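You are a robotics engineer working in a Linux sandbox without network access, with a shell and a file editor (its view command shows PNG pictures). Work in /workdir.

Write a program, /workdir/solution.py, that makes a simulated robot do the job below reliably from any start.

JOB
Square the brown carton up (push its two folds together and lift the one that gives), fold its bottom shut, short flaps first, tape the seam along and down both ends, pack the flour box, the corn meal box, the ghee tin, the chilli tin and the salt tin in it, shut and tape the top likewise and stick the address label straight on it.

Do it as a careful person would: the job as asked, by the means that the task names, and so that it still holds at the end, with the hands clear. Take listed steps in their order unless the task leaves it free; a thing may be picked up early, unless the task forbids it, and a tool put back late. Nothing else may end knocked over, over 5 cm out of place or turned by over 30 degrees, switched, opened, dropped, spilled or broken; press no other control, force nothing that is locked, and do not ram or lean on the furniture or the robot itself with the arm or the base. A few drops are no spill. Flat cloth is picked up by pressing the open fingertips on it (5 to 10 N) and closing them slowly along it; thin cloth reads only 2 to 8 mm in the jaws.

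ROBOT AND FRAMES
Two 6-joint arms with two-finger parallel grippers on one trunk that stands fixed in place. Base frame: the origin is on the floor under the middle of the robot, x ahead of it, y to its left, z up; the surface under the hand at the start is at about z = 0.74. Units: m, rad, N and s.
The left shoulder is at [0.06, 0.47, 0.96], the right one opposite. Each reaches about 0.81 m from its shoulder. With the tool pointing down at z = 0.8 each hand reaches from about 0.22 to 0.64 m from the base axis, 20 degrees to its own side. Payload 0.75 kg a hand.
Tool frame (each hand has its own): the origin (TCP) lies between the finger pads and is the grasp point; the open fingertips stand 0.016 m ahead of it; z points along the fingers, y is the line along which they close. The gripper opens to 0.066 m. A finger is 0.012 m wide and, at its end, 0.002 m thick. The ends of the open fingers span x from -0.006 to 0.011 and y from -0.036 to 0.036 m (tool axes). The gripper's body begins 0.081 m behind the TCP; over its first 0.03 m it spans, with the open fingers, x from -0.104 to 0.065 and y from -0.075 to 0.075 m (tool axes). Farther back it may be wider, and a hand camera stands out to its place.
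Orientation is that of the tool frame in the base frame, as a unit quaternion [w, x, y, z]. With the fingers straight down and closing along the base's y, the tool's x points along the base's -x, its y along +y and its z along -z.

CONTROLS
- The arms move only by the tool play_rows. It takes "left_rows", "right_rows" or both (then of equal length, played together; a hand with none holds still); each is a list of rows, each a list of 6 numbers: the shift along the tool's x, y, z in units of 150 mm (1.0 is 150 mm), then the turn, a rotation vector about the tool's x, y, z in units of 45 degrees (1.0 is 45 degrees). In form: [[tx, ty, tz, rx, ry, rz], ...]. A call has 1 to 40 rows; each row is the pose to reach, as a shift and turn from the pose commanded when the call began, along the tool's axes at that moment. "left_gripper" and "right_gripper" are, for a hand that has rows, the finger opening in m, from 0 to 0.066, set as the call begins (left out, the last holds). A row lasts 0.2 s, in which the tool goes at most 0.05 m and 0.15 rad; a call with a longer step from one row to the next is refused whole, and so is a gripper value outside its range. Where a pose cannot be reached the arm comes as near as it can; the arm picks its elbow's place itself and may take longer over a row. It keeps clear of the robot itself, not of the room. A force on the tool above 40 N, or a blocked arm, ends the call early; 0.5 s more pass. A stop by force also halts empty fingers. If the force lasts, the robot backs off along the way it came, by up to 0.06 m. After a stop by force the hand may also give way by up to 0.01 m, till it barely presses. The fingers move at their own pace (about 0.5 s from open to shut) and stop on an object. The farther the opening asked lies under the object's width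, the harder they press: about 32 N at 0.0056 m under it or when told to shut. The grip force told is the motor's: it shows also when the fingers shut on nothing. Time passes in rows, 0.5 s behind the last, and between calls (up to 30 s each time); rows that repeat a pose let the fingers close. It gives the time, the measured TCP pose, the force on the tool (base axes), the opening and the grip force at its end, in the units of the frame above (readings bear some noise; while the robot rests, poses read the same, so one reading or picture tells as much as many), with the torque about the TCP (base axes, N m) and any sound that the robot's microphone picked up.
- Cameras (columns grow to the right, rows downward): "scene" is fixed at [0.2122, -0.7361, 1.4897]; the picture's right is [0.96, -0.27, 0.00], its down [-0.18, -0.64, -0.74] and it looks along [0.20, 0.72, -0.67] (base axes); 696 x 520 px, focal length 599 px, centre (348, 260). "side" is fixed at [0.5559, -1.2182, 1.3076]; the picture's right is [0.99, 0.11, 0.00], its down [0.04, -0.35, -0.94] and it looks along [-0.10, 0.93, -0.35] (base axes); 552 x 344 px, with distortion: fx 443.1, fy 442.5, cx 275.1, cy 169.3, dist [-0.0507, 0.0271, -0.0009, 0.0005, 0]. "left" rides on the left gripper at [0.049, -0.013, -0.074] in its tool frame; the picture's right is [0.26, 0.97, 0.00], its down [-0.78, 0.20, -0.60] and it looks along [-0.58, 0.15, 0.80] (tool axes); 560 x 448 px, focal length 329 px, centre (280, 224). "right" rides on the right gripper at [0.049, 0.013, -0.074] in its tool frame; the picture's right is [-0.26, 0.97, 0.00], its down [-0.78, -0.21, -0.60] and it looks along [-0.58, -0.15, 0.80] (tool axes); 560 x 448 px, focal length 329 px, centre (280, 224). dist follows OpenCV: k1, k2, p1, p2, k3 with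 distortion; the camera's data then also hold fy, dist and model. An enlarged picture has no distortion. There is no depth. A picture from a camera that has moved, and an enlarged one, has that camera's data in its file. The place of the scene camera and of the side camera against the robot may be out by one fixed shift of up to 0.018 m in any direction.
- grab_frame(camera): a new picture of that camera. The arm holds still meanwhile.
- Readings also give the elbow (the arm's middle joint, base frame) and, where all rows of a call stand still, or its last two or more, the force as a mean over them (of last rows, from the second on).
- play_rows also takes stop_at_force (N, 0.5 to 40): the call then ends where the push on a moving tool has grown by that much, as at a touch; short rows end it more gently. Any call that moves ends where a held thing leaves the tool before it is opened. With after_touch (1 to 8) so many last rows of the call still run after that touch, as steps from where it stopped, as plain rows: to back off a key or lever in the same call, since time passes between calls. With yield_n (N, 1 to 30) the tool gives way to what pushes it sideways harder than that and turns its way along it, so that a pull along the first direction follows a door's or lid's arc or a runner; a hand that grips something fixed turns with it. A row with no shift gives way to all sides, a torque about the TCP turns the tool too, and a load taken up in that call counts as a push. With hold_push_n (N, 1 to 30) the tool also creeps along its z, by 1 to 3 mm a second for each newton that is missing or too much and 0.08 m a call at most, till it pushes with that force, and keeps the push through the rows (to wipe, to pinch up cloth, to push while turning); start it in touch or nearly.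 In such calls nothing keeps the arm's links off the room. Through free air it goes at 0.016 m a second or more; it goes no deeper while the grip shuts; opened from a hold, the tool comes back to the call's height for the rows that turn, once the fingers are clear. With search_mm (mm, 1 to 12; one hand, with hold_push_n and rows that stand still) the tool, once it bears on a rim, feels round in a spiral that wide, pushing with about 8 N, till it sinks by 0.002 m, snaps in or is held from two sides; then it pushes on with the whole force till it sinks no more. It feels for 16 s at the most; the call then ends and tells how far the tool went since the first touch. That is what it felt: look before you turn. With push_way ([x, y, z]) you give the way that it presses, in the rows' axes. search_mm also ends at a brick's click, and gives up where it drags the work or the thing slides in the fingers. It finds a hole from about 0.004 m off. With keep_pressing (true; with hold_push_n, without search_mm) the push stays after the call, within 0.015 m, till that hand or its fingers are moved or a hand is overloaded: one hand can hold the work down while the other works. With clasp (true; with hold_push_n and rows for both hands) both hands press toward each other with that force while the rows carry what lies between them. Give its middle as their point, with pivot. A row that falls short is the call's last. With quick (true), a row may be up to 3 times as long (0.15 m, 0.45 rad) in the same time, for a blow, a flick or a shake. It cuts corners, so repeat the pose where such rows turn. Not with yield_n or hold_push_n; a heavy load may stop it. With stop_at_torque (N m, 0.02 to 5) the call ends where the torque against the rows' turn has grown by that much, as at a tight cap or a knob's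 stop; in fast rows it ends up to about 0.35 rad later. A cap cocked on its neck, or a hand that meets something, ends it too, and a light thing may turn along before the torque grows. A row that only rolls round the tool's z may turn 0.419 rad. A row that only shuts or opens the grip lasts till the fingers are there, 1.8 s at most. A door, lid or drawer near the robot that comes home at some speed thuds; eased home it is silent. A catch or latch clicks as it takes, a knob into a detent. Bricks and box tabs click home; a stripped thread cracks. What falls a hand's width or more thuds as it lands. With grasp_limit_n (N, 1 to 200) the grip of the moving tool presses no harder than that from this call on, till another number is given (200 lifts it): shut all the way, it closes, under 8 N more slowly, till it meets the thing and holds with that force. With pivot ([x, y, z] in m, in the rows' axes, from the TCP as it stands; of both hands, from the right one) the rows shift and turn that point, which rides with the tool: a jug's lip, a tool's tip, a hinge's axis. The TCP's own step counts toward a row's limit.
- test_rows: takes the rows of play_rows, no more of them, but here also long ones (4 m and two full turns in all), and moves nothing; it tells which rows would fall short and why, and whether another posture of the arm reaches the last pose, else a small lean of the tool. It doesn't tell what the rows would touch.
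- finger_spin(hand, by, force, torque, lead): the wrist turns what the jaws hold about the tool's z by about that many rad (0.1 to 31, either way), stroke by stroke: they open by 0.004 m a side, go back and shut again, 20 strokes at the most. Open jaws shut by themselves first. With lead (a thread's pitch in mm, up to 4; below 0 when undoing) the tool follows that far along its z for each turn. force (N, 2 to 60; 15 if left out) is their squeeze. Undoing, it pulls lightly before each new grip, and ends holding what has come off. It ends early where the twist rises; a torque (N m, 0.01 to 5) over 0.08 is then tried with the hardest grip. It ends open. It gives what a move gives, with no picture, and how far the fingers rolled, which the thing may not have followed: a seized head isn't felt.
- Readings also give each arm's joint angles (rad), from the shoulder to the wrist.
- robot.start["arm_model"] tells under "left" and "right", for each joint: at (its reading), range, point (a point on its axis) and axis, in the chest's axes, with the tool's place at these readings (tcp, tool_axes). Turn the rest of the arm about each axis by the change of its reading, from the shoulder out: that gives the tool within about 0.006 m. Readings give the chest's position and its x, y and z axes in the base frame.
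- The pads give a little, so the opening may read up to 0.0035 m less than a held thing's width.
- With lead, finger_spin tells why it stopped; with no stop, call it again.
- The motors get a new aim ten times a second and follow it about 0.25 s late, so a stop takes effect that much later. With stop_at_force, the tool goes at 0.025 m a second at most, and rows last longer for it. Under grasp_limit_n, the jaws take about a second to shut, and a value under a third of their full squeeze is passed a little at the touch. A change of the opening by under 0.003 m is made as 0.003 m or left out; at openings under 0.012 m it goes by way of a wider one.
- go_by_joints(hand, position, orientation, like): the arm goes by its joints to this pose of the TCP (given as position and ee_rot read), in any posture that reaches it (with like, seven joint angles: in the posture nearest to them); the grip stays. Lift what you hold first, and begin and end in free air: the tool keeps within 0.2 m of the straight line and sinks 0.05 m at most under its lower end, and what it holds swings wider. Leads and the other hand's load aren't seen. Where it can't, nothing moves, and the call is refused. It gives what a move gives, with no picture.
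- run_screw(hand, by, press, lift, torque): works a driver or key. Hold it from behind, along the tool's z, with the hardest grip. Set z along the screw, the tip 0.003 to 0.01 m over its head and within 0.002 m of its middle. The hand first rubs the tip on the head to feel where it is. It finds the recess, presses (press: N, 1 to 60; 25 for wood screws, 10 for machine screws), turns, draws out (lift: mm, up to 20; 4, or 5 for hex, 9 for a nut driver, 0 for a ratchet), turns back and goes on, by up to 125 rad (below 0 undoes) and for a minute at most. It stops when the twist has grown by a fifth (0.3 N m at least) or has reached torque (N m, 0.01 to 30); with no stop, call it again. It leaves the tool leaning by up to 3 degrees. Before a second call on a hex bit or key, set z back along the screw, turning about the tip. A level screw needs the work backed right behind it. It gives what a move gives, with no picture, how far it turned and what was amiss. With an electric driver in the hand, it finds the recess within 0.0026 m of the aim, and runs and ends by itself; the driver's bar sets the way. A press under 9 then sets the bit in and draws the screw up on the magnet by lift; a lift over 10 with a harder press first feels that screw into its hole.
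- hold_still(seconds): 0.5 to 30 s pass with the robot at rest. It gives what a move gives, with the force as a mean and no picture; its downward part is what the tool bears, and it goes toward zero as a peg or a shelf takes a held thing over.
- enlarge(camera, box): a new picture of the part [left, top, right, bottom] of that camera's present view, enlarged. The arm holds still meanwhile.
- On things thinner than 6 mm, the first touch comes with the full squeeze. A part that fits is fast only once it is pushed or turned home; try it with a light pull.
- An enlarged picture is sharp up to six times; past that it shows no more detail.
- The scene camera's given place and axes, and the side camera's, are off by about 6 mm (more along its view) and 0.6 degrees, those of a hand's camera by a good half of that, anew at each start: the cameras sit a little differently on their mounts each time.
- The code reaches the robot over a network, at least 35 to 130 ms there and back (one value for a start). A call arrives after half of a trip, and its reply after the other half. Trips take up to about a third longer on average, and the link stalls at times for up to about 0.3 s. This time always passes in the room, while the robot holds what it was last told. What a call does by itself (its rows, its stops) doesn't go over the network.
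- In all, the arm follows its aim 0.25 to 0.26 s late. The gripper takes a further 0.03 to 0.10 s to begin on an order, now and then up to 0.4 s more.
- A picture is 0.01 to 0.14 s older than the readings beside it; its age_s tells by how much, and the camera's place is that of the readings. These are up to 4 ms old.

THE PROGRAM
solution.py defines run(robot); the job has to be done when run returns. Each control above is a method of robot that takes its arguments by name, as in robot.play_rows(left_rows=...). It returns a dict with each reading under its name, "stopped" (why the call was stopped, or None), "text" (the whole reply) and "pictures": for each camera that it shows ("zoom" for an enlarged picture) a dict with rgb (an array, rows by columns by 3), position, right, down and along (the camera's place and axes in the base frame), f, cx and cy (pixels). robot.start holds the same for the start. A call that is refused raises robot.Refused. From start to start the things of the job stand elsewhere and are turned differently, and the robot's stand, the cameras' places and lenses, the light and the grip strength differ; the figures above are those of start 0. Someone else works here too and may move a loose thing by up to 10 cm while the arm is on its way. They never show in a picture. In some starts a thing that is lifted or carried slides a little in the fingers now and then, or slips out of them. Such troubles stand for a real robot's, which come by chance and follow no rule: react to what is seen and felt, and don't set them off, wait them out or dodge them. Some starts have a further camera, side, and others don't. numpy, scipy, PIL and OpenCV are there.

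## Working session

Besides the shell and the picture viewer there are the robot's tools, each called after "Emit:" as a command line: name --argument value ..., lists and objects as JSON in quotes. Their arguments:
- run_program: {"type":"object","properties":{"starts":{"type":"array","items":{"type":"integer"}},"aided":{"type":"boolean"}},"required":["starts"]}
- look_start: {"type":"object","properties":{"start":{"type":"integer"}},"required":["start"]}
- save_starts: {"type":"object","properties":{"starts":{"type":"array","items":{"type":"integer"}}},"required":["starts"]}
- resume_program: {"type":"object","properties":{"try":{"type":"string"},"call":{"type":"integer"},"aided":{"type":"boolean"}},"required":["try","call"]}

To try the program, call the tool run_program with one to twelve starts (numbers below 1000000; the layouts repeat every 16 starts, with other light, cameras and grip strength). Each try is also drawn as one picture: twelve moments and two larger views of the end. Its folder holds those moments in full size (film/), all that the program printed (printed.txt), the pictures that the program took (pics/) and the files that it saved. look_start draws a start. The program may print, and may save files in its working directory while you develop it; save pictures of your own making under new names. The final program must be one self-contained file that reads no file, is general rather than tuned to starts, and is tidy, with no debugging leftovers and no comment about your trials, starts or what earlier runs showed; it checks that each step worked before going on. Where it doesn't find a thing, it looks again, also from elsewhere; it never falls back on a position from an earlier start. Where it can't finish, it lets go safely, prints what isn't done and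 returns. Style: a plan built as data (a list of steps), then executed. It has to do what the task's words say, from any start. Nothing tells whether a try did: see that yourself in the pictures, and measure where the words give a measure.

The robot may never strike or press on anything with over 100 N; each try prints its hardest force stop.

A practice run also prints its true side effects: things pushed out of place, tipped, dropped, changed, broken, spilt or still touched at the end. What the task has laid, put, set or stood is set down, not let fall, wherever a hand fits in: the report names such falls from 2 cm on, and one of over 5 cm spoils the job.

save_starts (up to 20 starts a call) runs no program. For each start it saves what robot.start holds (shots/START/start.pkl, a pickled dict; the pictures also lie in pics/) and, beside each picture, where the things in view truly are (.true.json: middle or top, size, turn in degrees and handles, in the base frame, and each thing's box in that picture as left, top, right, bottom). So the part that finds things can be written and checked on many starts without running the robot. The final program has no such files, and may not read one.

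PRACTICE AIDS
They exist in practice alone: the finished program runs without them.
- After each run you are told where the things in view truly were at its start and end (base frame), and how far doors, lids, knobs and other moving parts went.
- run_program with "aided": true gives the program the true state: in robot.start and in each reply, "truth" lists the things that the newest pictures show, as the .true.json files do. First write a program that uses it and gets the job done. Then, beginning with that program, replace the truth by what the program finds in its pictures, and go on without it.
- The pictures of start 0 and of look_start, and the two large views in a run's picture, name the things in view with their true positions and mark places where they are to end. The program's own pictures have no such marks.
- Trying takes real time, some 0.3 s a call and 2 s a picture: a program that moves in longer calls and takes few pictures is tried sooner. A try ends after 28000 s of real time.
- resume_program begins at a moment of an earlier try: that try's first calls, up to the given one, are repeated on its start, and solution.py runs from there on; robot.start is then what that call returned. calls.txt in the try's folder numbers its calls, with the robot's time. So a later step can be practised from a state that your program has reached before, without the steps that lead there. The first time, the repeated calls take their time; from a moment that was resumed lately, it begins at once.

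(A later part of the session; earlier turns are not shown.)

```bash
sed -n '1081,1560p' /tmp/final.py
```

```text
        leant = swung(T, at(T, [0, 0, TIP]), out, -rad(lean))
        if job.L.span(leant) < REACH - 0.005:
            break
    return leant


def above(arm, T, height):
    """T raised by height, and drawn in toward the shoulder as far as the arm needs."""
    return arm.drawn_in(shifted(T, height * UP), REACH)


def draw_near(job, name):
    """Slide a thing that is out of the grip's reach toward the shoulder, with the shut fingers on its top."""
    L, F = job.L, job.spots[name]
    out = unit((F[:3, 3] - L.shoulder) * [1, 1, 0])
    T = tip(F[:3, 3] + THINGS[name].size[2] * UP, axes(slant(38, out), x=-out))
    way = np.linalg.norm((F[:3, 3] - L.shoulder)[:2]) - 0.56
    job.ready(L, [shifted(T, 0.08 * UP - 0.06 * out), T, shifted(T, -way * out)])
    job.move({L: shifted(T, 0.02 * UP)}, grips={L: 0})
    job.settle(L)
    job.move({L: T}, pushes={L: -5 * UP}, step=0.008)
    job.move({L: shifted(T, -way * out)}, pushes={L: -5 * UP - 3 * out}, step=0.01)
    job.move({L: shifted(L.aim, 0.08 * UP)}, grips={L: 0.066})
    job.spots[name] = shifted(F, -way * out)


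def pick(job, name, lean):
    """Take one of the goods in the left hand. Returns its frame as it was taken and the tool's pose in that, or None."""
    L, H = job.L, grip_of(name, lean)
    seek(job, name)
    F = facing(job, name, lean)
    if L.span(within_reach(job, F @ H)) > REACH + 0.004:
        return draw_near(job, name)
    T = within_reach(job, F @ H)
    job.ready(L, [above(L, T, 0.15), T])
    job.move({L: above(L, T, 0.05)}, grips={L: 0.066})
    F = track(name, job.view(L), F)
    if F is None:
        job.move({L: above(L, T, 0.15)})
        return None
    job.spots[name], T = F, within_reach(job, F @ H)
    job.settle(L)
    job.move({L: [above(L, T, 0.035), T]}, step=0.012)
    if abs(L.T[2, 3] - T[2, 3]) < 0.008:
        job.move({}, grips={L: 0}, rest=5, grasp_limit_n=15)
        if holds(job, name):
            return F, shifted(inv(F) @ T, -(L.lag @ F[:3, :3]) * [1, 0, 1])
    job.move({}, grips={L: 0.066}, rest=2)
    job.move({L: above(L, T, 0.15)})
    return None


def holds(job, name):
    return abs(job.L.gap - THINGS[name].size[1] + 0.001) < 0.005


def set_down(job, name, goal, H, height):
    """Lower what the left hand holds at H from this height to the frame goal(), and let go there. Returns whether it could."""
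    L = job.L
    for _ in range(3):
        for _ in range(2):
            G = goal()
            T, rise = within_reach(job, G @ H), TABLE + height - G[2, 3]
            job.ready(L, [above(L, T, rise), T])
            if not holds(job, name):
                return False
        job.settle(L)
        job.move({L: shifted(T, 0.006 * UP)}, step=0.012)
        job.move({L: T}, pushes={L: -2.5 * UP}, step=0.008, rest=1)
        if not holds(job, name):
            return False
        if L.tips[2] < at(T, [0, 0, TIP])[2] + 0.02:
            L.hold(None)
            job.move({L: L.T}, grips={L: min(L.gap + 0.01, 0.066)}, rest=2)
            job.move({L: above(L, T, 0.05)}, step=0.015)
            job.move({L: above(L, T, max(rise, 0.12))})
            job.spots[name] = G
            return True
        job.move({L: above(L, T, rise)}, step=0.02)
    return False


def transfer(job, name, goal, lean, height):
    """Bring one of the goods to the frame goal(its present frame), over everything up to this height."""
    L = job.L
    for _ in range(6):
        F, H = pick(job, name, lean) or (None, None)
        if F is None:
            continue
        L.hold(1.2)
        job.move({L: above(L, F @ H, 0.03)}, step=0.012)
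        if holds(job, name):
            job.move({L: above(L, F @ H, height)}, step=0.02)
        if holds(job, name) and set_down(job, name, lambda: goal(F), H, height):
            return
        if holds(job, name):
            set_down(job, name, lambda: F, H, height)
        L.hold(None)
        job.move({L: above(L, L.aim, max(TABLE + 0.2 - L.tips[2], 0.0))}, grips={L: 0.066})
    raise Trouble(f"the {name} could not be picked up and carried")


def set_aside(job, name, taken, box):
    """Move one of the goods to the nearest spot that is clear of the points taken, of the box and of the others."""
    def goal(F):
        others = discs(job, [other for other in GOODS if other != name])
        size = THINGS[name].size[0] / 2
        spots = np.array([[x, y, TABLE] for x in np.arange(max(job.near + 0.02 + size, 0.29), 0.58, 0.01)
                          for y in np.arange(0.3, job.L.wall - 0.1, 0.01)])
        gaps = np.minimum.reduce([clearance(spots[:, None], others) - size - 0.035,
                                  np.linalg.norm(spots[:, None, :2] - taken[:, :2], axis=2).min(1) - size - 0.025,
                                  np.linalg.norm(spots[:, None, :2] - box[:, :2], axis=2).min(1) - 0.11])
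        best = np.argmax(np.minimum(gaps, 0.015) - 0.03 * np.linalg.norm(spots - F[:3, 3], axis=1))
        return level(spots[best], yaw_of(F))

    transfer(job, name, goal, 0, 0.065)


# ---------------------------------------------------------------- where the hands go on the carton
#
# The flat carton's frame has x toward the fold that gives. The box's frame stands on the table, with x along the
# seam toward its near end and y toward the right arm. Flap angles are in degrees from upright, inward.

HIGH, LOW = 0.1788, 0.105
ROLLER = np.array([0.141, -0.050, 0.0])
LABEL_ASIDE = 0.031
HOOK = 0.016


def folds_shift(angle):
    """How far the flat carton is pushed along by the time its short walls have risen to this angle."""
    return 0.1425 * (1 - math.cos(rad(min(angle, 90)))) * np.interp(angle, [25, 60], [0, 1])


def behind_fold(angle, out=0.0, up=0.0):
    """The left hand behind the fold that stays down, with the short walls at this angle."""
    z, lean = np.interp(angle, [25, 35, 88], [0.003, 0.005, 0.011]), np.interp(angle, [35, 88], [14, 48])
    return tip([folds_shift(angle) - 0.185 - out, 0, z + up], axes(slant(lean, X), x=-X))


def on_fold(angle, out=0.0, up=0.0, lean=13):
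    """The right hand with one fingertip at the hinge of the fold that gives and the other on top of it."""
    lean = np.interp(angle, [10, 45, 100, 137], [lean, 30, 30, 15])
    across = slant(90 + lean, -X)
    hinge = np.array([0.03 + folds_shift(angle) + SHORT * math.cos(rad(angle)) + out, 0, BOARD + SHORT * math.sin(rad(angle)) + up])
    return tip(hinge + HOOK / 2 * across, axes(slant(lean, -X), y=across))


def at_tube(side, away):
    """A hand against a short wall of the open tube, where it is well above the table before and after standing it up."""
    up = unit(UP - Y)
    return tip([side * (0.1086 + away), -0.04, 0.145], axes(-side * X - 0.25 * up, x=-up))


def by_flap(out, top, angle, radius, off):
    """The point at radius from a flap's hinge and off its outer face; out is the way that its wall faces."""
    t, short = rad(angle), abs(out[0]) > 0.5
    hinge = (top - 0.006) * UP + LONG / 2 * out if short else (top - 0.0025) * UP + SHORT / 2 * out
    return hinge + radius * (math.cos(t) * UP - math.sin(t) * out) + off * (math.sin(t) * UP + math.cos(t) * out)


def outward(kind, side):
    return side * X if kind == "short" else -side * Y


def bottom_flap(kind, side, angle, off=0.005):
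    """A hand on the outside of a bottom flap."""
    out = outward(kind, side)
    if kind == "short":
        R = axes(slant(np.interp(angle, [0, 60, 90, 130], [35, 30, 15, 8]), -out), y=X)
        return tip(by_flap(out, HIGH, angle, np.interp(angle, [0, 90, 130], [0.06, 0.047, 0.04]), off), R)
    return tip(by_flap(out, HIGH, angle, np.interp(angle, [30, 90], [0.064, 0.05]), off), axes(slant(50, -out), x=out))


def top_hand(kind, side, angle):
    """How a hand is turned, and how far it keeps aside, at a top flap."""
    out = outward(kind, side)
    if kind == "long":
        return axes(slant(np.interp(angle, [-12, 20, 70], [0, 20, 28]), -out), x=out), 0.032 * side * X
    if side > 0:
        return axes(slant(np.interp(angle, [-12, 10, 120], [5, 25, 15]), -X), x=-Y), -0.01 * Y
    return axes(unit(slant(22, -Y) + 0.1 * X), x=Y), -0.01 * Y


def top_flap(kind, side, angle, off=0.005):
    """A hand on the outside of a top flap."""
    out, (R, aside) = outward(kind, side), top_hand(kind, side, angle)
    if angle > 0:
        return tip(by_flap(out, LOW, angle, np.interp(angle, [30, 90], [0.062, 0.05 if kind == "long" else 0.045]), off) + aside, R)
    return tip(by_flap(out, LOW, angle, FLAP, 0) - 0.019 * UP + (off + 0.003) * out + aside, R)


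def inside_flap(kind, side, angle, off=0.004):
    """A hand on the inside of a top flap."""
    out, (R, aside) = outward(kind, side), top_hand(kind, side, 20)
    if kind == "long":
        R, aside = axes(slant(28, -out), x=out), 0 * X
        off += max(0, 0.017 * math.tan(rad(28 + angle)))
    return tip(by_flap(out, LOW, angle, np.interp(-angle, [90, 125], [0.06, 0.055]), -off) + aside, R)


def over_seam(top, z, s=0.035):
    """The left hand astride the seam, on both long flaps."""
    return tip([s, 0, top + z], axes(slant(20, -X), x=X))


def beside_seam(top, z):
    """The left hand on its own side of the lid, out of the gun's way."""
    return tip([0, -0.05, top + z], axes(slant(48, Y), x=-Y))


def presser(yaw, s, z):
    """The left hand with its fingertips on the far short flap and its body over the near one; yaw is the box's."""
    toward = heading(rad(146) - yaw + math.pi)
    return tip([s, -0.055, LOW - 0.006 + z], axes(slant(46, toward), x=np.cross(toward, UP)))


def at_side(side, away, z):
    """A hand that comes from above against a long wall."""
    return tip([0, -side * (0.0816 + away), z], axes(slant(30, side * Y), x=-side * Y))


def at_wall(side, away):
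    """A hand that lies level against a long wall while the bottom is up."""
    T = tip([0, -side * (0.0786 + away), 0], axes(slant(87, side * Y), x=-UP))
    return shifted(swung(T, np.zeros(3), Y, rad(45)), [0.035, 0, 0.145])


def on_gun(lean, x, z):
    """The right hand on the handle, in the frame of the gun: x toward the roller, z through the roll's hub."""
    return tip([x, -0.0167, z], axes(slant(lean, X), y=-Y))


def gun_at(top, s, z, pitch, yaw=0, aside=0, tilt=11):
    """The gun with its roller at s along the seam and z over the lid, its handle pitched toward the near end and tilted to the right."""
    R = rotm(X, -rad(tilt)) @ rotm(UP, rad(yaw)) @ rotm(Y, rad(pitch)) @ np.column_stack([-UP, -X, Y])
    return pose(np.array([s, aside, top + z]) - R @ ROLLER, R)


def on_far_end(z, off=0.0):
    return -0.122 - off, z, np.interp(z, [-0.06, -0.01], [-4, 4]), 0, 0.004


def on_seam(s, off=0.0):
    return s, 0.016 + off, 11, 0, -0.002


def on_near_end(z, off=0.0):
    return 0.124 + off, z, 55, 12, -0.002, 6


def laying(angle, z=0.0):
    """The right hand with the label's near end, while its far end is on the lid and it slopes at this angle."""
    return tip([-0.057 + 0.104 * math.cos(rad(angle)), LABEL_ASIDE, LOW + 0.104 * math.sin(rad(angle)) + z], axes(slant(48, -X), y=-UP))


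def on_lid(s, z, aside=0.0):
    """A hand that presses on the label."""
    return tip([s, LABEL_ASIDE + aside, LOW + z], axes(slant(12, -Y), x=Y))


def both_hands(poses):
    return poses(1), poses(-1)


def lying(shear):
    """The box's frame, in that of the open tube, such that its short walls are where the hands take the tube's."""
    R = np.column_stack([-X, -UP, -Y])
    return pose([0.04 * math.tan(shear), 0, 0.0786 * math.cos(shear)] - R @ [0, 0, 0.1275], R)


def on_end(angle, height):
    """The box's frame, in the one that it had bottom up, when tipped over its far end with its middle at this height."""
    return pose(height * UP, rotm(Y, -rad(angle))) @ pose(-0.1 * UP)


def grip_of(name, lean):
    """The tool's pose on one of the goods, whose x axis points to the wrist's side."""
    return tip([0, 0, THINGS[name].size[2] - 0.019], axes(slant(lean, -X), x=X))


ON_LONG_FLAP = tip([0, -0.0768, HIGH + 0.045], axes(slant(35, -X), y=-Y))
ON_SHORT_FLAP = tip([0.105, 0, 0.03], axes(-slant(35, Y), y=-X))
ON_LABEL = tip([-0.047, 0, 0], axes(slant(52, X), y=-UP))
OVER_FEEDER = tip([-0.035, 0, 0.16], axes(slant(82, X), y=-UP))
OVERTURNED = pose(HIGH * UP, rotm(Y, math.pi))
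ON_HANDLE, SAGGED = on_gun(16, -0.042, -0.012), on_gun(54.5, -0.036, -0.009)
BEFORE_THE_FAR_END = (-0.15, 0.05, 8, 0, 0.035)
GUN_PLACES = [BEFORE_THE_FAR_END, on_far_end(-0.07, 0.015), on_far_end(-0.01), (-0.124, 0.022, 8), on_seam(-0.086, 0.016), on_seam(0.116, 0.008),
              on_near_end(0.02, 0.008), on_near_end(-0.046, 0.018)]
SLOTS = [(level([-0.058, 0.031, 0.0072], rad(-40)), 15), (level([-0.058, -0.035, 0.0072], rad(40)), 15), (level([-0.008, 0, 0.0072], 0), 15),
         (level([0.053, 0, 0.0072], rad(90)), 0), (level([0.053, 0, 0.0492], rad(90)), 0)]

SQUARING = Work([behind_fold(2, 0.01), behind_fold(90), shifted(lying(0) @ at_tube(1, 0.035), 0.07 * X)],
                [on_fold(2, 0.007), on_fold(94), on_fold(137), shifted(lying(0) @ at_tube(-1, 0.035), 0.07 * X)], rim_points(0.36, 0.26), 0.085)
SHUTTING = Work(*both_hands(lambda side: [bottom_flap("short", side, a) for a in (0, 90, 150)] + [at_tube(side, 0.04)] + [ON_LONG_FLAP] * (side > 0)),
                rim_points(0.22, 0.17), 0.09)
TAPING = {top: Work([over_seam(top, 0.06), beside_seam(top, 0)], [gun_at(top, *place) @ SAGGED for place in GUN_PLACES],
                    np.vstack([rim_points(0.217, 0.157), [-0.2, 0, top]]), 0.055, True) for top in (HIGH, LOW)}
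TAPING[HIGH].left.extend([bottom_flap("long", 1, 90), at_wall(1, 0.035), on_end(90, 0.1086) @ at_wall(1, 0.02)])
TAPING[HIGH].right.extend([bottom_flap("long", -1, 90), at_wall(-1, 0.045), on_end(90, 0.1086) @ at_wall(-1, 0.04)])
PACKING = Work(*both_hands(lambda side: [place(kind, side, a) for kind in ("long", "short")
                                         for place, a in ((inside_flap, 0), (inside_flap, -102), (top_flap, -55), (top_flap, 90))]
                           + [shifted(F @ grip_of("ghee tin", lean), 0.13 * UP) for F, lean in SLOTS if side > 0]
                           + [OVERTURNED @ ON_SHORT_FLAP] * (side < 0)),
               np.vstack([rim_points(0.217, 0.157), rim_points(0.37, 0.15, 0.085), rim_points(0.21, 0.31, 0.085)]), 0.075)
LABELLING = Work([], [laying(50, 0.05), laying(0), on_lid(-0.05, 0.03), on_lid(0.05, 0.03)], rim_points(0.217, 0.157), 0.05)


# ---------------------------------------------------------------- squaring the carton up

def choose_sites(job):
    """Choose where the standing box is to be for each part of the job."""
    sites = job.sites
    sites["bottom"] = site(job, TAPING[HIGH], range(155, 171, 5), level([job.near + 0.14, 0.02, TABLE], rad(155)))
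    sites["shutting"] = site(job, SHUTTING, [90], sites["bottom"])
    sites["packing"] = site(job, PACKING, range(135, 171, 5), sites["bottom"])
    sites["top"] = site(job, TAPING[LOW], range(135, 171, 5), sites["packing"])
    sites["label"] = site(job, LABELLING, range(135, 171, 5), sites["top"])


def make_room(job):
    """Choose where each part of the job is done, and set aside the goods that stand in the way."""
    job.sites["squaring"] = job.box if ready_to_square(job) else site(job, SQUARING, range(-97, -82, 7), job.box)
    choose_sites(job)
    names = in_the_way(job)
    for name in names:
        taken, box = room_needed(job)
        set_aside(job, name, taken[taken[:, 2] < TABLE + 0.06], box)
    if names:
        measure(job, lying_flat(job.box))


def room_needed(job):
    """Points that the carton and the left hand will take up in squaring it, and the rim of the open box in packing it."""
    sites = job.sites
    return (np.vstack([at(C, SQUARING.outline) for C in sliding_way(job, job.box, sites["squaring"])]
                      + [at(sites["squaring"], hand_points(SQUARING.left)), at(sites["shutting"], rim_points(0.26, 0.3))]),
            at(sites["packing"], rim_points(0.33, 0.27)))


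def in_the_way(job, margin=0.015):
    """The goods that stand too near the room needed, from left to right."""
    taken, box = room_needed(job)
    return [name for name in sorted(GOODS, key=lambda name: -job.spots[name][1, 3])
            if clearance(taken, discs(job, [name])) < margin or np.linalg.norm(box - job.spots[name][:3, 3], axis=1).min() < 0.075 + margin]


def ready_to_square(job):
    return suits(job, SQUARING, job.box) and abs(wrap(yaw_of(job.box) + math.pi / 2)) < rad(13)


def sliding_way(job, F, goal):
    """Frames from F to goal on which the flat carton stays off the table's far part."""
    way = [blend(F, goal, s) for s in np.linspace(0, 1, 9)]
    return [shifted(C, min(0, job.far + 0.003 - at(C, FLAT)[..., 0].max()) * X) for C in way]


def slide_flat(job):
    """Slide and turn the flat carton, with both hands pressing on it, to where it can be squared up."""
    for _ in range(6):
        F, goal = job.box, job.sites["squaring"]
        if ready_to_square(job):
            return
        turn = np.clip(wrap(yaw_of(goal) - yaw_of(F)), -1.2, 1.2)
        way = sliding_way(job, F, level(goal[:3, 3], yaw_of(F) + turn))
        across = F[:3, :3].T @ heading(math.pi / 2 - turn / 2)

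        def hand(arm, C, z=0.0):
            p = at(C, np.clip(0.13 * arm.side * across - 0.03 * F[0, :3], [-0.14, -0.09, 0], [0.14, 0.09, 0])) + (0.008 + z) * UP
            out = (p - arm.shoulder) * [1, 1, 0]
            return tip(p, axes(slant(np.interp(np.linalg.norm(out), [0.55, 0.7], [12, 36]), unit(out)), x=-out))

        for arm in job.arms:
            job.ready(arm, [hand(arm, F, 0.13)] + [hand(arm, C) for C in way])
        job.move({arm: hand(arm, F, 0.025) for arm in job.arms}, grips={job.L: 0, job.R: 0})
        job.settle(*job.arms)
        job.move({arm: hand(arm, F) for arm in job.arms}, pushes={arm: -6 * UP for arm in job.arms}, step=0.01)
        drag = {arm: 2.5 * unit(hand(arm, way[-1])[:3, 3] - hand(arm, way[-2])[:3, 3] + 1e-6) - 6 * UP for arm in job.arms}
        job.move({arm: [hand(arm, C) for C in way[1:]] for arm in job.arms}, pushes=drag, step=0.012, rest=1)
        job.move({arm: hand(arm, way[-1], 0.015) for arm in job.arms}, step=0.008)
        job.move({arm: hand(arm, way[-1], 0.15) for arm in job.arms}, grips={job.L: 0.066, job.R: 0.066})
        measure(job, lying_flat(way[-1]))
    if margins(job, SQUARING, [job.box]).min() < -0.012:
        raise Trouble("the flat carton could not be slid to a clear place")


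def lift_fold(job, lean):
    """Push the folds together, lift the one that gives and lead it up till the walls stand. Returns whether they do."""
    L, R, F = job.L, job.R, job.box
    ex = F[:3, 0]
    left, right = lambda *how: F @ behind_fold(*how), lambda angle, out=0, up=0: F @ on_fold(angle, out, up, lean)
    span = lambda: np.linalg.norm(R.tips - L.tips)

    def lead(angles, force, down, step=0.01):
        low = angles[0] < 20
        stopped = job.move({L: [left(a) for a in angles], R: [right(a) for a in angles]}, step=step, rest=int(low),
                           pushes={L: force * ex - 1.5 * low * UP, R: -force * ex - down * UP})
        return not stopped and (R.lag - L.lag) @ ex < 0.022

    job.ready(L, [left(2, 0.01, 0.12), left(2), left(90)])
    job.ready(R, [right(2, 0.007, 0.12), right(2), right(94), right(137)])
    job.move({L: left(2, 0.01, 0.015), R: right(2, 0.007, 0.015)}, grips={L: 0.04, R: HOOK})
    job.settle(L, R)
    job.move({L: left(2, 0.008), R: right(2, 0.007)}, pushes={L: -1.5 * UP, R: -2 * UP}, step=0.008, rest=1)
    held, flat = lead([2], 8, 1.5, 0.008), span()
    lever = max(abs(np.cross(arm.tips - arm.points[0], ex)[2]) for arm in job.arms)
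    if held and lead([10], min(17, 6.9 / lever), 0, 0.006) and lead([25, 35], 7, 2):
        if span() > flat - 0.004:
            lead([2], 4, 0)
        elif lead([45], 5, 3) and lead([58, 70, 80, 92], 4, 5):
            return True
    job.move({arm: shifted(arm.aim, -0.025 * arm.side * ex) for arm in job.arms}, step=0.008)
    job.move({arm: shifted(arm.aim, 0.18 * UP) for arm in job.arms})
    return False


def break_in(job):
    """Lead the lifted fold on past square and hold it there, so that the walls stay standing."""
    L, R, F = job.L, job.R, job.box
    ex = F[:3, 0]
    job.move({R: F @ on_fold(94)}, pushes={R: -4 * ex - 8 * UP}, rest=1)
    job.move({L: [shifted(L.aim, -0.03 * ex + 0.04 * UP), shifted(L.aim, -0.14 * ex + 0.2 * UP)]})
    job.move({R: [F @ on_fold(a) for a in np.linspace(94, 137, 6)]}, pushes={R: -6 * UP}, step=0.008)
    job.wait(8)
    job.move({R: [F @ on_fold(a) for a in np.linspace(137, 94, 6)]}, pushes={R: -3 * UP}, step=0.008)
    job.move({R: [shifted(R.aim, 0.03 * ex + 0.012 * UP), shifted(R.aim, 0.05 * ex + 0.08 * UP)]}, step=0.012)


def squared(job):
    return job.stance == "tube" and abs(job.shear) < rad(28)


def square_up(job):
    slide_flat(job)
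    F = job.box
    lifted = lift_fold(job, (13, 18, 10, 22, 15)[job.attempt])
    if lifted:
        break_in(job)
    job.move({}, grips={job.L: 0.066, job.R: 0.066})
    measure(job, lying_open(shifted(F, 0.08 * F[:3, 0]), 0.2) if lifted else lying_open(F, rad(88)))


# ---------------------------------------------------------------- turning and moving the box

def tumbling(E, goal, middle):
    """Frames on which the box turns about its middle from E to goal, just off the table."""
    corners = slab([0, 0, middle], [0.217, 0.157, 2 * middle])
    way = [blend(E @ pose(middle * UP), goal @ pose(middle * UP), s) @ pose(-middle * UP) for s in np.linspace(0, 1, 7)]
    return [shifted(C, (TABLE + 0.018 - at(C, corners)[:, 2].min()) * UP) for C in way] + [goal]


def carry_by_flap(job, arm, H, way):
    """Pinch a flap, with the tool at H in the box's frame, and lead the box through the frames of way."""
    poses = [C @ H for C in way]
    job.ready(arm, [shifted(backed(poses[0], 0.075), 0.06 * UP), backed(poses[0], 0.07)] + poses)
    job.move({arm: backed(poses[0], 0.065)}, grips={arm: 0.055})
    job.settle(arm)
    job.move({arm: poses[0]}, step=0.015)
    job.move({}, grips={arm: 0}, rest=3, grasp_limit_n=200)
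    held = 0.0006 < arm.gap < 0.007 and not job.move({arm: poses[1:-1]}, step=0.015, turn=0.08)
    if held:
        job.move({arm: poses[-1]}, step=0.008, rest=1)
    job.move({}, grips={arm: 0.035}, rest=2)
    job.move({arm: [backed(arm.aim, 0.07), shifted(backed(arm.aim, 0.08), 0.04 * UP)]}, step=0.02)
    job.move({}, grips={arm: 0.066})
    return held


def clasp(job, hand, way, gap, force=6):
    """Take the box between both hands, at hand(side, away) in its frame, and lead it through the frames of way."""
    arms = job.arms
    hands = lambda C, away=0: {arm: C @ hand(arm.side, away) for arm in arms}
    squeeze = lambda C: {arm: force * (hands(C)[arm] - hands(C, 1)[arm])[:3, 3] for arm in arms}
    for arm in arms:
        beside = hands(way[0], 0.035)[arm]
        job.ready(arm, [shifted(beside, 0.12 * UP), beside] + [hands(C)[arm] for C in way])
    job.move(hands(way[0], 0.03), grips={arm: gap for arm in arms})
    job.settle(*arms)
    stopped = job.move(hands(way[0]), pushes=squeeze(way[0]), step=0.01)
```

```bash
sed -n '1790,2168p' /tmp/final.py
```

```text
    band = across((2 * view.colour("orange") - 1) * (1 - view.hidden), *(roller * [1, 0, 1] + [0.01, 0, z] for z in (-0.004, 0.016)))
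    match = np.convolve(band, np.r_[-np.ones(6), np.ones(49), -np.ones(6)] / 61, "same")
    miss = ys[np.argmax(match)] - seam - roller[1]
    if match.max() < 0.1:
        raise Snag
    grip_gun(job, swung(job.grip, job.grip[:3, 3], Y, miss / 0.18))


def ripped_at(heights, z, sounds):
    """The heights at which the tape has ripped since it last snapped, after these sounds at the height z."""
    *before, after = sounds.split("snap")
    return heights * (not before) + [z] * ("rip" in after)


def up_the_far_end(job):
    """Roll the tape up to the edge, whose height shows by where it takes; it rips for each finger's breadth that it sticks."""
    run_gun(job, [BEFORE_THE_FAR_END], step=0.03)
    for force in (6, 6.8, 5.3):
        for _ in range(2):
            run_gun(job, [on_far_end(0.022, 0.015)], step=0.015)
            line_up(job)
        run_gun(job, [on_far_end(-0.066, 0.015)], step=0.02)
        job.settle(job.R)
        z, heard = -0.07, []
        while z < np.clip(heard[0] + 0.036 if heard else 0, -0.016, 0.002):
            z += 0.004
            heard = ripped_at(heard, z, run_gun(job, [on_far_end(z)], force))
        heard = ripped_at(heard, z, run_gun(job, [on_far_end(z, 0.002)]))
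        if len(heard) > 2:
            break
    return len(heard) > 1


def roll_to(job, s):
    """Roll the gun along the lid, whose height shows by where the roller comes to rest. Returns what was heard."""
    R, sounds = job.R, run_gun(job, [on_seam(s)], 0, -6, 0.005)
    if s < 0.08:
        job.lid += np.clip(at(R.T, R.contact)[2] - at(R.aim, R.contact)[2] + 0.001, -0.008, 0.008)
    return sounds


def onto_the_lid(job):
    """Lift the roller over the far edge and roll it on till the tape holds the flaps."""
    run_gun(job, [(-0.124, 0.026, 8), on_seam(-0.088, 0.016)])
    line_up(job)
    sounds = run_gun(job, [on_seam(-0.088, 0.01)]) + "".join(roll_to(job, s) for s in (-0.088, -0.085, -0.06))
    return "snap" not in sounds and rips(sounds)


def along_the_seam(job):
    """Move the left hand off the seam, which the tape now holds, and roll on to the near edge."""
    L, B, top = job.L, job.box, job.top
    job.move({L: B @ over_seam(top, 0.01)}, rest=1)
    job.move({L: [B @ over_seam(top, 0.03, 0.06), B @ over_seam(top, 0.07, 0.12), B @ shifted(over_seam(top, 0.08, 0.12), -0.16 * Y)]})
    job.ready(L, [B @ shifted(beside_seam(top, 0.06), -0.04 * Y), B @ beside_seam(top, 0)])
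    job.move({L: B @ beside_seam(top, 0.03)}, grips={L: 0.05})
    job.move({L: B @ beside_seam(top, 0.004)}, pushes={L: -16 * UP}, step=0.01)
    stretches = (roll_to(job, s) for s in (-0.004, 0.052, 0.11))
    return all("snap" not in sounds and rips(sounds) for sounds in stretches)


def down_the_near_end(job):
    """Lift the roller over the near edge and roll it down the wall."""
    run_gun(job, [on_seam(0.116, 0.008)])
    run_gun(job, [on_near_end(0.02, 0.008), on_near_end(-0.009, 0.012)], step=0.012)
    job.settle(job.R)
    sounds = "".join(run_gun(job, [on_near_end(-0.009)], -force) for force in (2, 3.5, 5, 6))
    return rips(sounds + run_gun(job, [on_near_end(-0.047)], -6, 0, 0.002)) > 1


def hold_flaps(job):
    """Press both long flaps down, with the left hand's fingers astride the seam."""
    L, B, top = job.L, job.box, job.top
    job.ready(L, [B @ over_seam(top, 0.1), B @ over_seam(top, 0)])
    job.move({L: B @ over_seam(top, 0.07)}, grips={L: 0.066})
    job.settle(L)
    job.move({L: B @ over_seam(top, 0.013)}, pushes={L: -8 * UP}, step=0.01)
    job.move({}, grips={L: 0.035}, pushes={L: -8 * UP}, rest=1)
    job.move({L: B @ over_seam(top, 0.004)}, pushes={L: -20 * UP}, step=0.01, rest=1)


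def tape(job):
    """Hold the long flaps down, run the gun up the far end, along the seam and down the near end, and pull it off there."""
    L, R = job.L, job.R
    box = watch_box(job, job.views[0])
    job.lid, job.unbroken = job.top, False
    if not take_gun(job, [job.box @ gun_at(job.top, *place) @ SAGGED for place in GUN_PLACES]):
        return choose_sites(job)
    right = box()[:3, 1]
    hold_flaps(job)
    job.listen()
    with contextlib.suppress(Snag):
        job.unbroken = all(stroke(job) for stroke in (up_the_far_end, onto_the_lid, along_the_seam, down_the_near_end))
    off = shifted(R.aim, -0.003 * R.push)
    job.move({R: off}, step=0.008)
    for _ in range(3):
        if not job.move({R: [shifted(off, 0.13 * right + 0.02 * UP), shifted(off, 0.2 * right + 0.15 * UP)]}, step=0.02):
            break
    job.move({L: shifted(L.aim, 0.006 * UP)})
    job.move({L: [shifted(L.aim, 0.04 * UP), shifted(L.aim, 0.09 * UP - 0.1 * right)]}, grips={L: 0.066})
    put_gun_back(job)


def taped(job):
    """Whether the tape was heard to come off in one piece from end to end, and is seen all along the seam, redder than the board."""
    seen = False
    points = np.array([np.linspace([-0.095, y, job.top], [0.095, y, job.top], 20) for y in (-0.008, 0.008)])
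    for view in job.views:
        left, middle, right = (view.sample(view.warm, view.pixels(at(job.box, points + aside * Y))) for aside in (-0.052, 0, 0.052))
        seen |= middle > np.maximum(left, right) + 0.1
    return job.unbroken and seen.mean(1).min() > 0.88 and job.flaps[:2].min() > 70


def tape_bottom(job):
    shift_box(job, "bottom", TAPING[HIGH])
    tape(job)
    measure_box(job, job.box, 90, 90)


def tape_top(job):
    shift_box(job, "top", TAPING[LOW])
    tape(job)
    measure_box(job, job.box, 90, 90)


# ---------------------------------------------------------------- turning over and packing

def tip_over(job):
    """Tip the box onto its far end between both hands."""
    shift_box(job, "bottom", TAPING[HIGH])
    B = job.box
    way = [B @ on_end(angle, height) for angle, height in ((0, 0.1), (0, 0.125), (20, 0.15), (45, 0.16), (70, 0.15), (90, 0.125), (90, 0.1086))]
    held = clasp(job, at_wall, way, 0.042)
    measure(job, *likeliest_first(held, on_its_end(shifted(B, -0.0275 * B[:3, 0])), standing(B, 90, 90, False)))


def set_upright(job):
    """Take the box by a flap and bring it from its end onto its bottom."""
    B, goal = job.box, job.sites["packing"]
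    E = shifted(B, 0.0275 * B[:3, 0]) @ on_end(90, 0.1086)
    job.park(job.L)
    held = carry_by_flap(job, job.R, ON_SHORT_FLAP, [E] + tumbling(E, goal @ OVERTURNED, 0.0894))
    measure(job, *likeliest_first(held, standing(goal, 0, 0, True), on_its_end(B)))


def splay(job, kind):
    """Bend a pair of the top's flaps outward, so that they leave room for the hand."""
    B, arms = job.box, job.arms
    place = lambda arm, angle, off=0.004: B @ inside_flap(kind, arm.side, angle, off)
    normal = lambda arm, angle: B[:3, :3] @ slant(90 + min(angle, -22), outward(kind, arm.side))
    for arm in arms:
        job.ready(arm, [shifted(place(arm, 0, 0.028), 0.07 * UP)] + [place(arm, a) for a in (0, -45, -102)])
    job.move({arm: place(arm, 0, 0.028) for arm in arms}, grips={arm: 0.05 * (kind == "long") for arm in arms})
    job.settle(*arms)
    follow(job, arms, [(-angle, more) for angle, more in FOLDING + [(102, 0)]], place, normal)
    job.move({arm: [place(arm, -80), place(arm, -50, 0.015), shifted(place(arm, -40, 0.02), 0.1 * UP)] for arm in arms}, step=0.02)
    job.move({}, grips={arm: 0.066 for arm in arms})


def open_wide(job):
    shift_box(job, "packing", PACKING)
    if job.flaps[:2].max() > -35:
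        splay(job, "long")
        measure_box(job, job.box, -53, job.flaps[2:].mean())
    if job.flaps[2:].max() > -35:
        splay(job, "short")
        measure_box(job, job.box, -53, -53)


def lies_in_place(job, name):
    """Whether one of the goods is seen where it was set down, from where the hand is or else from higher up."""
    L, F = job.L, job.spots[name]
    return shows(name, job.view(L), F) or any(shows(name, job.look(L, F[:2, 3], lean), F) for lean in (5, 25))


def pack(job):
    """Stand the tins in the far half of the box, and lay the two boxes, one on the other, in its near half."""
    R, B = job.R, job.box
    job.ready(R, [R.gaze(np.array([max(B[0, 3] - 0.08, 0.25), B[1, 3] - 0.33, TABLE + 0.4]), B[:3, 3] + 0.08 * UP)])
    box = watch_box(job, job.view(R))
    boxes = sorted(GOODS[:2], key=lambda name: (name not in job.packed, np.linalg.norm(job.spots[name][:3, 3] - job.L.shoulder)))
    for name, (slot, lean) in zip([*GOODS[2:], *boxes], SLOTS):
        if name in job.packed:
            continue
        if job.spots[name][0, 3] < PLATFORM + 0.09:
            rim = at(job.box, rim_points(0.33, 0.27))
            set_aside(job, name, rim, rim)
        transfer(job, name, lambda F: box() @ slot, lean, 0.2)
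        if not lies_in_place(job, name):
            break
        job.packed.add(name)
    measure_box(job, job.box, -53, -53)


SHUTTING_TOP = [(-50, 0), (-36, 1), (-22, 1), (-8, 1), (4, 0), (16, 0), (28, 0), (40, 0), (52, 0), (64, 0), (77, 0), (90, 0)]


def come_behind(job, arms, kind, gap):
    """Bring hands to the outside of splayed top flaps. Returns where they are to be, by angle."""
    B = job.box
    place = lambda arm, angle, off=0.005: B @ top_flap(kind, arm.side, angle, off)
    for arm in arms:
        job.ready(arm, [above(arm, place(arm, -56, 0.025), 0.1)] + [place(arm, a) for a in (-56, 0, 45, 95)])
    job.move({arm: place(arm, -56, 0.025) for arm in arms}, grips={arm: gap for arm in arms}, rest=1)
    job.settle(*arms)
    return place


def leave_flaps(job, place):
    job.move({arm: [place(arm, 70), place(arm, 40, 0.02), shifted(place(arm, 30, 0.03), 0.1 * UP)] for arm in job.arms}, step=0.02)
    job.move({}, grips={arm: 0.066 for arm in job.arms})


def fold_top_short(job):
    push = inward(job.box, "short")
    place = come_behind(job, job.arms, "short", 0)
    force = follow(job, job.arms, SHUTTING_TOP + [(97, 0)], place, push)
    follow(job, [job.R], [(110, 0), (125, 0)], place, push, force)
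    job.wait(10)
    leave_flaps(job, place)
    measure_box(job, job.box, -53, 60)


def hold_short_flaps(job):
    """Press both short flaps down with the left hand. Returns its way off them."""
    L, B = job.L, job.box
    press = lambda s, z: B @ presser(yaw_of(B), s, z)
    job.ready(L, [press(-0.046, 0.12), press(-0.046, 0.04), press(-0.046, -0.02)])
    job.move({L: press(-0.046, 0.052)}, grips={L: 0})
    job.settle(L)
    for s, z, force in ((-0.046, 0.025, 2), (-0.046, 0.01, 5), (-0.048, -0.004, 7), (-0.05, -0.01, 9)):
        job.move({L: press(s, z)}, pushes={L: -force * UP}, step=0.01)
    return [shifted(press(-0.05, 0.02), -0.005 * B[:3, 1]), shifted(press(-0.05, 0.12), -0.04 * B[:3, 1])]


def fold_top_long(job):
    """Hold the short flaps down while the right long flap comes over them, then fold the left one."""
    L, R, B = job.L, job.R, job.box
    push = inward(B, "long")
    job.ready(R, [B @ shifted(top_flap("long", -1, -56, 0.025), 0.1 * UP)])
    way_off = hold_short_flaps(job) if job.flaps[:2].max() < 0 else [L.aim]
    place = come_behind(job, [R], "long", 0.04)
    force = follow(job, [R], SHUTTING_TOP[:5] + [(14, 0), (24, 0), (33, 0), (42, 0)], place, push)
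    job.move({L: way_off}, step=0.015)
    follow(job, [R], SHUTTING_TOP[8:], place, push, force)
    job.move({}, pushes={R: -12 * UP})
    come_behind(job, [L], "long", 0.04)
    follow(job, [L], SHUTTING_TOP + [(90, 0)], place, push)
    job.wait(10)
    leave_flaps(job, place)
    measure_box(job, B, 45, 90)


# ---------------------------------------------------------------- the label

def reach_label(job):
    """Bring the right hand near the label's free end, and see that it is still there. Returns the label's frame."""
    R = job.R
    for _ in range(3):
        seen = seek(job, "label")
        F = level(seen[:3, 3] + THINGS["label"].size[2] * UP, wrap(yaw_of(seen), math.pi))
        job.ready(R, [backed(F @ ON_LABEL, 0.07), F @ ON_LABEL, shifted(F @ ON_LABEL, 0.04 * UP), F @ OVER_FEEDER])
        if track("label", job.view(R), seen) is not None:
            return F
        job.move({R: above(R, R.aim, 0.1)})
    raise Trouble("the label was lost from sight")


def take_label(job):
    """Pinch the label's free end and peel it off its feeder."""
    R, F = job.R, reach_label(job)
    T = F @ ON_LABEL
    job.move({R: backed(T, 0.03)}, grips={R: 0.035})
    job.settle(R)
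    job.move({R: T}, step=0.01)
    job.move({}, grips={R: 0}, rest=4, grasp_limit_n=200)
    job.move({R: shifted(T, 0.03 * UP + 0.005 * F[:3, 0])}, step=0.005)
    job.move({R: F @ OVER_FEEDER}, step=0.012)


def stick_label(job):
    """Lay the label on the lid, far end first, and press it on all over."""
    shift_box(job, "label", LABELLING)
    R, B = job.R, job.box
    job.park(job.L)
    take_label(job)
    job.ready(R, [B @ laying(50, 0.08), B @ laying(50), B @ laying(25), B @ laying(0)])
    job.move({R: B @ laying(50, 0.02)})
    job.settle(R)
    job.move({R: [B @ laying(angle) for angle in (50, 38, 25, 12)]}, step=0.008)
    job.move({R: B @ laying(0, 0.004)}, pushes={R: -2 * UP}, step=0.008)
    job.move({R: shifted(R.aim, 0.002 * UP)}, grips={R: 0.012}, rest=2)
    job.move({R: shifted(R.aim, 0.03 * B[:3, 0] + 0.006 * UP)}, step=0.006)
    job.move({R: shifted(R.aim, 0.02 * B[:3, 0] + 0.07 * UP)})
    job.ready(R, [B @ on_lid(-0.043, 0.06), B @ on_lid(0.043, 0)])
    job.move({R: B @ on_lid(-0.043, 0.025)}, grips={R: 0.02})
    job.settle(R)
    for s in (-0.043, -0.014, 0.014, 0.043):
        job.move({R: B @ on_lid(s, 0.02)})
        job.move({R: B @ on_lid(s, 0)}, pushes={R: -8 * UP}, step=0.008, rest=2)
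        job.move({R: B @ on_lid(s, 0.02)}, step=0.012)
    job.move({R: B @ on_lid(0.043, 0.15)}, grips={R: 0.066})
    measure_box(job, B, 90, 90)


def labelled(job):
    """Whether the last pictures show the label lying on the lid, along the seam."""
    views = [seen_as("label", view)[0] for view in job.views]
    masks = [ramp(-view.warm, -0.3, -0.15) for view in views]
    B, shape = job.box, placed([slab([0, 0, LOW], [0.114, 0.076, 0.0004])])
    x, share, _ = fit(shape, values_of(shifted(B, LABEL_ASIDE * B[:3, 1])), [0.02, 0.02, 0.2], views, masks, (14, 10, 7, 5, 4))
    return share > 0.45 and abs(wrap(x[2] - yaw_of(B))) < rad(10)


# ---------------------------------------------------------------- the plan

def stance(name):
    """A check that the carton, as last measured, is in this stance."""
    return lambda job: job.stance == name


def flaps(long=(-90, 120), short=(-90, 120)):
    """A check that the upper flaps, as last measured, lie within these ranges of angles."""
    return lambda job: all(low < angle < high for angle, (low, high) in zip(job.flaps, (long, long, short, short)))


def let_go(job):
    """Put the tape gun back, take the hands off whatever they touch, and park them."""
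    if job.has_gun and holds_gun(job):
        job.move({job.R: shifted(job.R.aim, max(TABLE + 0.3 - job.R.tips[2], 0) * UP)}, step=0.02)
        put_gun_back(job)
    for arm in job.arms:
        arm.hold(None)
        job.move({arm: arm.aim}, grips={arm: min(arm.gap + 0.015, 0.066)}, rest=2)
        job.move({arm: above(arm, arm.aim, max(TABLE + 0.28 - arm.tips[2], 0))}, step=0.02)
    job.park()


Step = collections.namedtuple("Step", "name act worked tries")
PLAN = [
    Step("find the carton", calibrate, stance("flat"), 3),
    Step("find the other things", survey, lambda job: len(job.spots) == len(THINGS), 1),
    Step("make room", make_room, lambda job: not in_the_way(job, -0.01), 2),
    Step("square the carton up", square_up, squared, 5),
    Step("stand it bottom up", stand_up, stance("bottom up"), 3),
    Step("fold the bottom's short flaps", fold_bottom_short, flaps(short=(50, 120)), 3),
    Step("fold the bottom's long flaps", fold_bottom_long, flaps(long=(30, 100), short=(50, 120)), 3),
    Step("tape the bottom", tape_bottom, taped, 5),
    Step("tip the box onto its end", tip_over, stance("on end"), 3),
    Step("stand it on its bottom", set_upright, stance("upright"), 3),
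    Step("open its top wide", open_wide, flaps(long=(-90, -30), short=(-90, -30)), 3),
    Step("pack the goods", pack, lambda job: len(job.packed) == len(GOODS), 3),
    Step("fold the top's short flaps", fold_top_short, flaps(short=(20, 120)), 3),
    Step("fold the top's long flaps", fold_top_long, flaps(long=(25, 100), short=(20, 120)), 3),
    Step("tape the top", tape_top, taped, 5),
    Step("stick the label on", stick_label, labelled, 2),
]


def carry_out(job, step):
    for attempt in range(step.tries):
        job.attempt = attempt
        step.act(job)
        if step.worked(job):
            return
    raise Trouble("it did not come out right")


def run(robot):
    job, to_do = Job(robot), list(PLAN)
    try:
        while to_do:
            carry_out(job, to_do[0])
            to_do.pop(0)
        job.park()
    except (Trouble, robot.Refused) as trouble:
        with contextlib.suppress(Trouble, robot.Refused):
            let_go(job)
        print(f"Stopped: {trouble}. Not done: {'; '.join(step.name for step in to_do) or 'park the hands'}.")
```

```bash
cd /workdir/dev && cp -r /workdir/dev /workdir/dev_bak118 && awk 'length>136 {print FNR": "$0}' /tmp/final.py; grep -n "best = frames" -A3 j1.py; cat fin; cat ed.py
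```

```text
475:         around = cv2.dilate(cv2.morphologyEx(filled, cv2.MORPH_OPEN, cv2.getStructuringElement(cv2.MORPH_ELLIPSE, (n, n))), np.ones((5, 5)))
652:             boards.append(block(a + INSET * u + h * way + BOARD / 2 * (out - n), side - 2 * INSET * u, BOARD * n, FLAP * (c * way - s * out)))
772:             if 0.25 < arm.span(T) < REACH and arm.elbow_out(T) < ELBOW_ROOM and hand[:, 0].min() > 0.08 and hand[:, 1].max() < arm.wall - 0.02:
809:         if hand[:, 2].min() > 0.93 and 0.15 < hand[:, 0].min() and hand[:, 0].max() < target[0] + 0.1 and arm.span(T) < REACH and arm.elbow_out(T) < ELBOW_ROOM:
884:     return [np.r_[guess[:2] + d, guess[2] + a] for d in itertools.product((-0.12, -0.06, 0, 0.06, 0.12), repeat=2) for a in (-0.4, 0, 0.4)]
1002:     return np.array([[*at(job.spots[name], [x, y, 0])[:2], r, TABLE + top] for name in names for x, y, r, top in DISCS[name]] + [[9, 9, 0, 0]])
1040:                              off_platform(points, 0.845), off_platform(world(np.concatenate([at(T, RAIL) for T in work.left + work.right])), 0.877),
1315:     """The gun with its roller at s along the seam and z over the lid, its handle pitched toward the near end and tilted to the right."""
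1369: GUN_PLACES = [BEFORE_THE_FAR_END, on_far_end(-0.07, 0.015), on_far_end(-0.01), (-0.124, 0.022, 8), on_seam(-0.086, 0.016), on_seam(0.116, 0.008),
1371: SLOTS = [(level([-0.058, 0.031, 0.0072], rad(-40)), 15), (level([-0.058, -0.035, 0.0072], rad(40)), 15), (level([-0.008, 0, 0.0072], 0), 15),
1375:                 [on_fold(2, 0.007), on_fold(94), on_fold(137), shifted(lying(0) @ at_tube(-1, 0.035), 0.07 * X)], rim_points(0.36, 0.26), 0.085)
1376: SHUTTING = Work(*both_hands(lambda side: [bottom_flap("short", side, a) for a in (0, 90, 150)] + [at_tube(side, 0.04)] + [ON_LONG_FLAP] * (side > 0)),
1426:             if clearance(taken, discs(job, [name])) < margin or np.linalg.norm(box - job.spots[name][:3, 3], axis=1).min() < 0.075 + margin]
1769:     stopped = job.move({R: [B @ gun_at(job.lid, *place) @ job.grip for place in places]}, pushes={R: along * B[:3, 0] + up * UP}, step=step)
1921:     way = [B @ on_end(angle, height) for angle, height in ((0, 0.1), (0, 0.125), (20, 0.15), (45, 0.16), (70, 0.15), (90, 0.125), (90, 0.1086))]
74:    best = frames[np.argmax(np.minimum(least, 0.012) - 0.05 * np.array(far))]
75-    log("   site", mm(best[:2, 3]), round(deg(yaw_of(best))), mm(margins(job, work, [best])[:, 0]))  #D
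76-    return best
77-
#!/usr/bin/env python3
"""Builds the final solution.py and lints it."""
import ast, re, builtins, collections, os, sys
os.chdir("/workdir/dev")
src = "".join(open(f + ".py").read() for f in "head core vis j0 j1 poses j2 j3 j4 j5 plan".split())
src = "\n".join(l for l in src.split("\n") if not l.rstrip().endswith("#D")).rstrip() + "\n"
tree = ast.parse(src)
out = sys.argv[1] if len(sys.argv) > 1 else "/workdir/solution.py"
open(out, "w").write(src)
print(len(src.splitlines()), "lines; longest", max(map(len, src.splitlines())), "; over 140:", sum(len(l) > 140 for l in src.splitlines()))
loads = collections.Counter(n.id for n in ast.walk(tree) if isinstance(n, ast.Name) and isinstance(n.ctx, ast.Load))
attrs = collections.Counter(n.attr for n in ast.walk(tree) if isinstance(n, ast.Attribute) and isinstance(n.ctx, ast.Load))
defined = set(dir(builtins))
for n in ast.walk(tree):
    if isinstance(n, ast.Name) and not isinstance(n.ctx, ast.Load): defined.add(n.id)
    elif isinstance(n, (ast.FunctionDef, ast.ClassDef)): defined.add(n.name)
    elif isinstance(n, ast.arg): defined.add(n.arg)
    elif isinstance(n, ast.alias): defined.add((n.asname or n.name).split(".")[0])
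    elif isinstance(n, ast.ExceptHandler) and n.name: defined.add(n.name)
print("undefined:", [n for n in loads if n not in defined])
tops = []
for n in tree.body:
    if isinstance(n, (ast.FunctionDef, ast.ClassDef)): tops.append(n.name)
    elif isinstance(n, ast.Assign): tops += [m.id for t in n.targets for m in ast.walk(t) if isinstance(m, ast.Name) and isinstance(m.ctx, ast.Store)]
    elif isinstance(n, (ast.Import, ast.ImportFrom)): tops += [(a.asname or a.name) for a in n.names]
print("unused top:", [n for n in tops if not loads[n] and n != "run"], "twice:", [n for n, c in collections.Counter(tops).items() if c > 1])
for c in [n for n in tree.body if isinstance(n, ast.ClassDef)]:
    print(c.name, "unused methods:", [m.name for m in c.body if isinstance(m, ast.FunctionDef) and not attrs[m.name] and not m.name.startswith("__")]) if any(isinstance(m, ast.FunctionDef) and not attrs[m.name] and not m.name.startswith("__") for m in c.body) else 0
print("attrs never read:", sorted({n.attr for n in ast.walk(tree) if isinstance(n, ast.Attribute) and isinstance(n.ctx, ast.Store) and not attrs[n.attr]}))
for f in [n for n in ast.walk(tree) if isinstance(n, ast.FunctionDef)]:
    used = {n.id for n in ast.walk(f) if isinstance(n, ast.Name) and isinstance(n.ctx, ast.Load)}
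    names = {a.arg for a in f.args.args} | {n.id for n in ast.walk(f) if isinstance(n, ast.Name) and isinstance(n.ctx, ast.Store)}
    bad = [n for n in names - used if n not in ("_", "self")]
    if bad: print("unused in", f.name, bad)
print("suspicious:", re.findall(r"\b(?:truth|log\(\"|open\(|VERBOSE|brief|mm\(|check_\w+|start \d+|#D)", src))
def sub(f, a, b, n=1):
    s=open(f).read(); assert a in s, (f, a); open(f,'w').write(s.replace(a,b) if n==0 else s.replace(a,b,n))
def cut(f, a, b, new):
    s=open(f).read(); i=s.index(a); j=s.index(b,i) if b else len(s); open(f,'w').write(s[:i]+new+s[j:])
```

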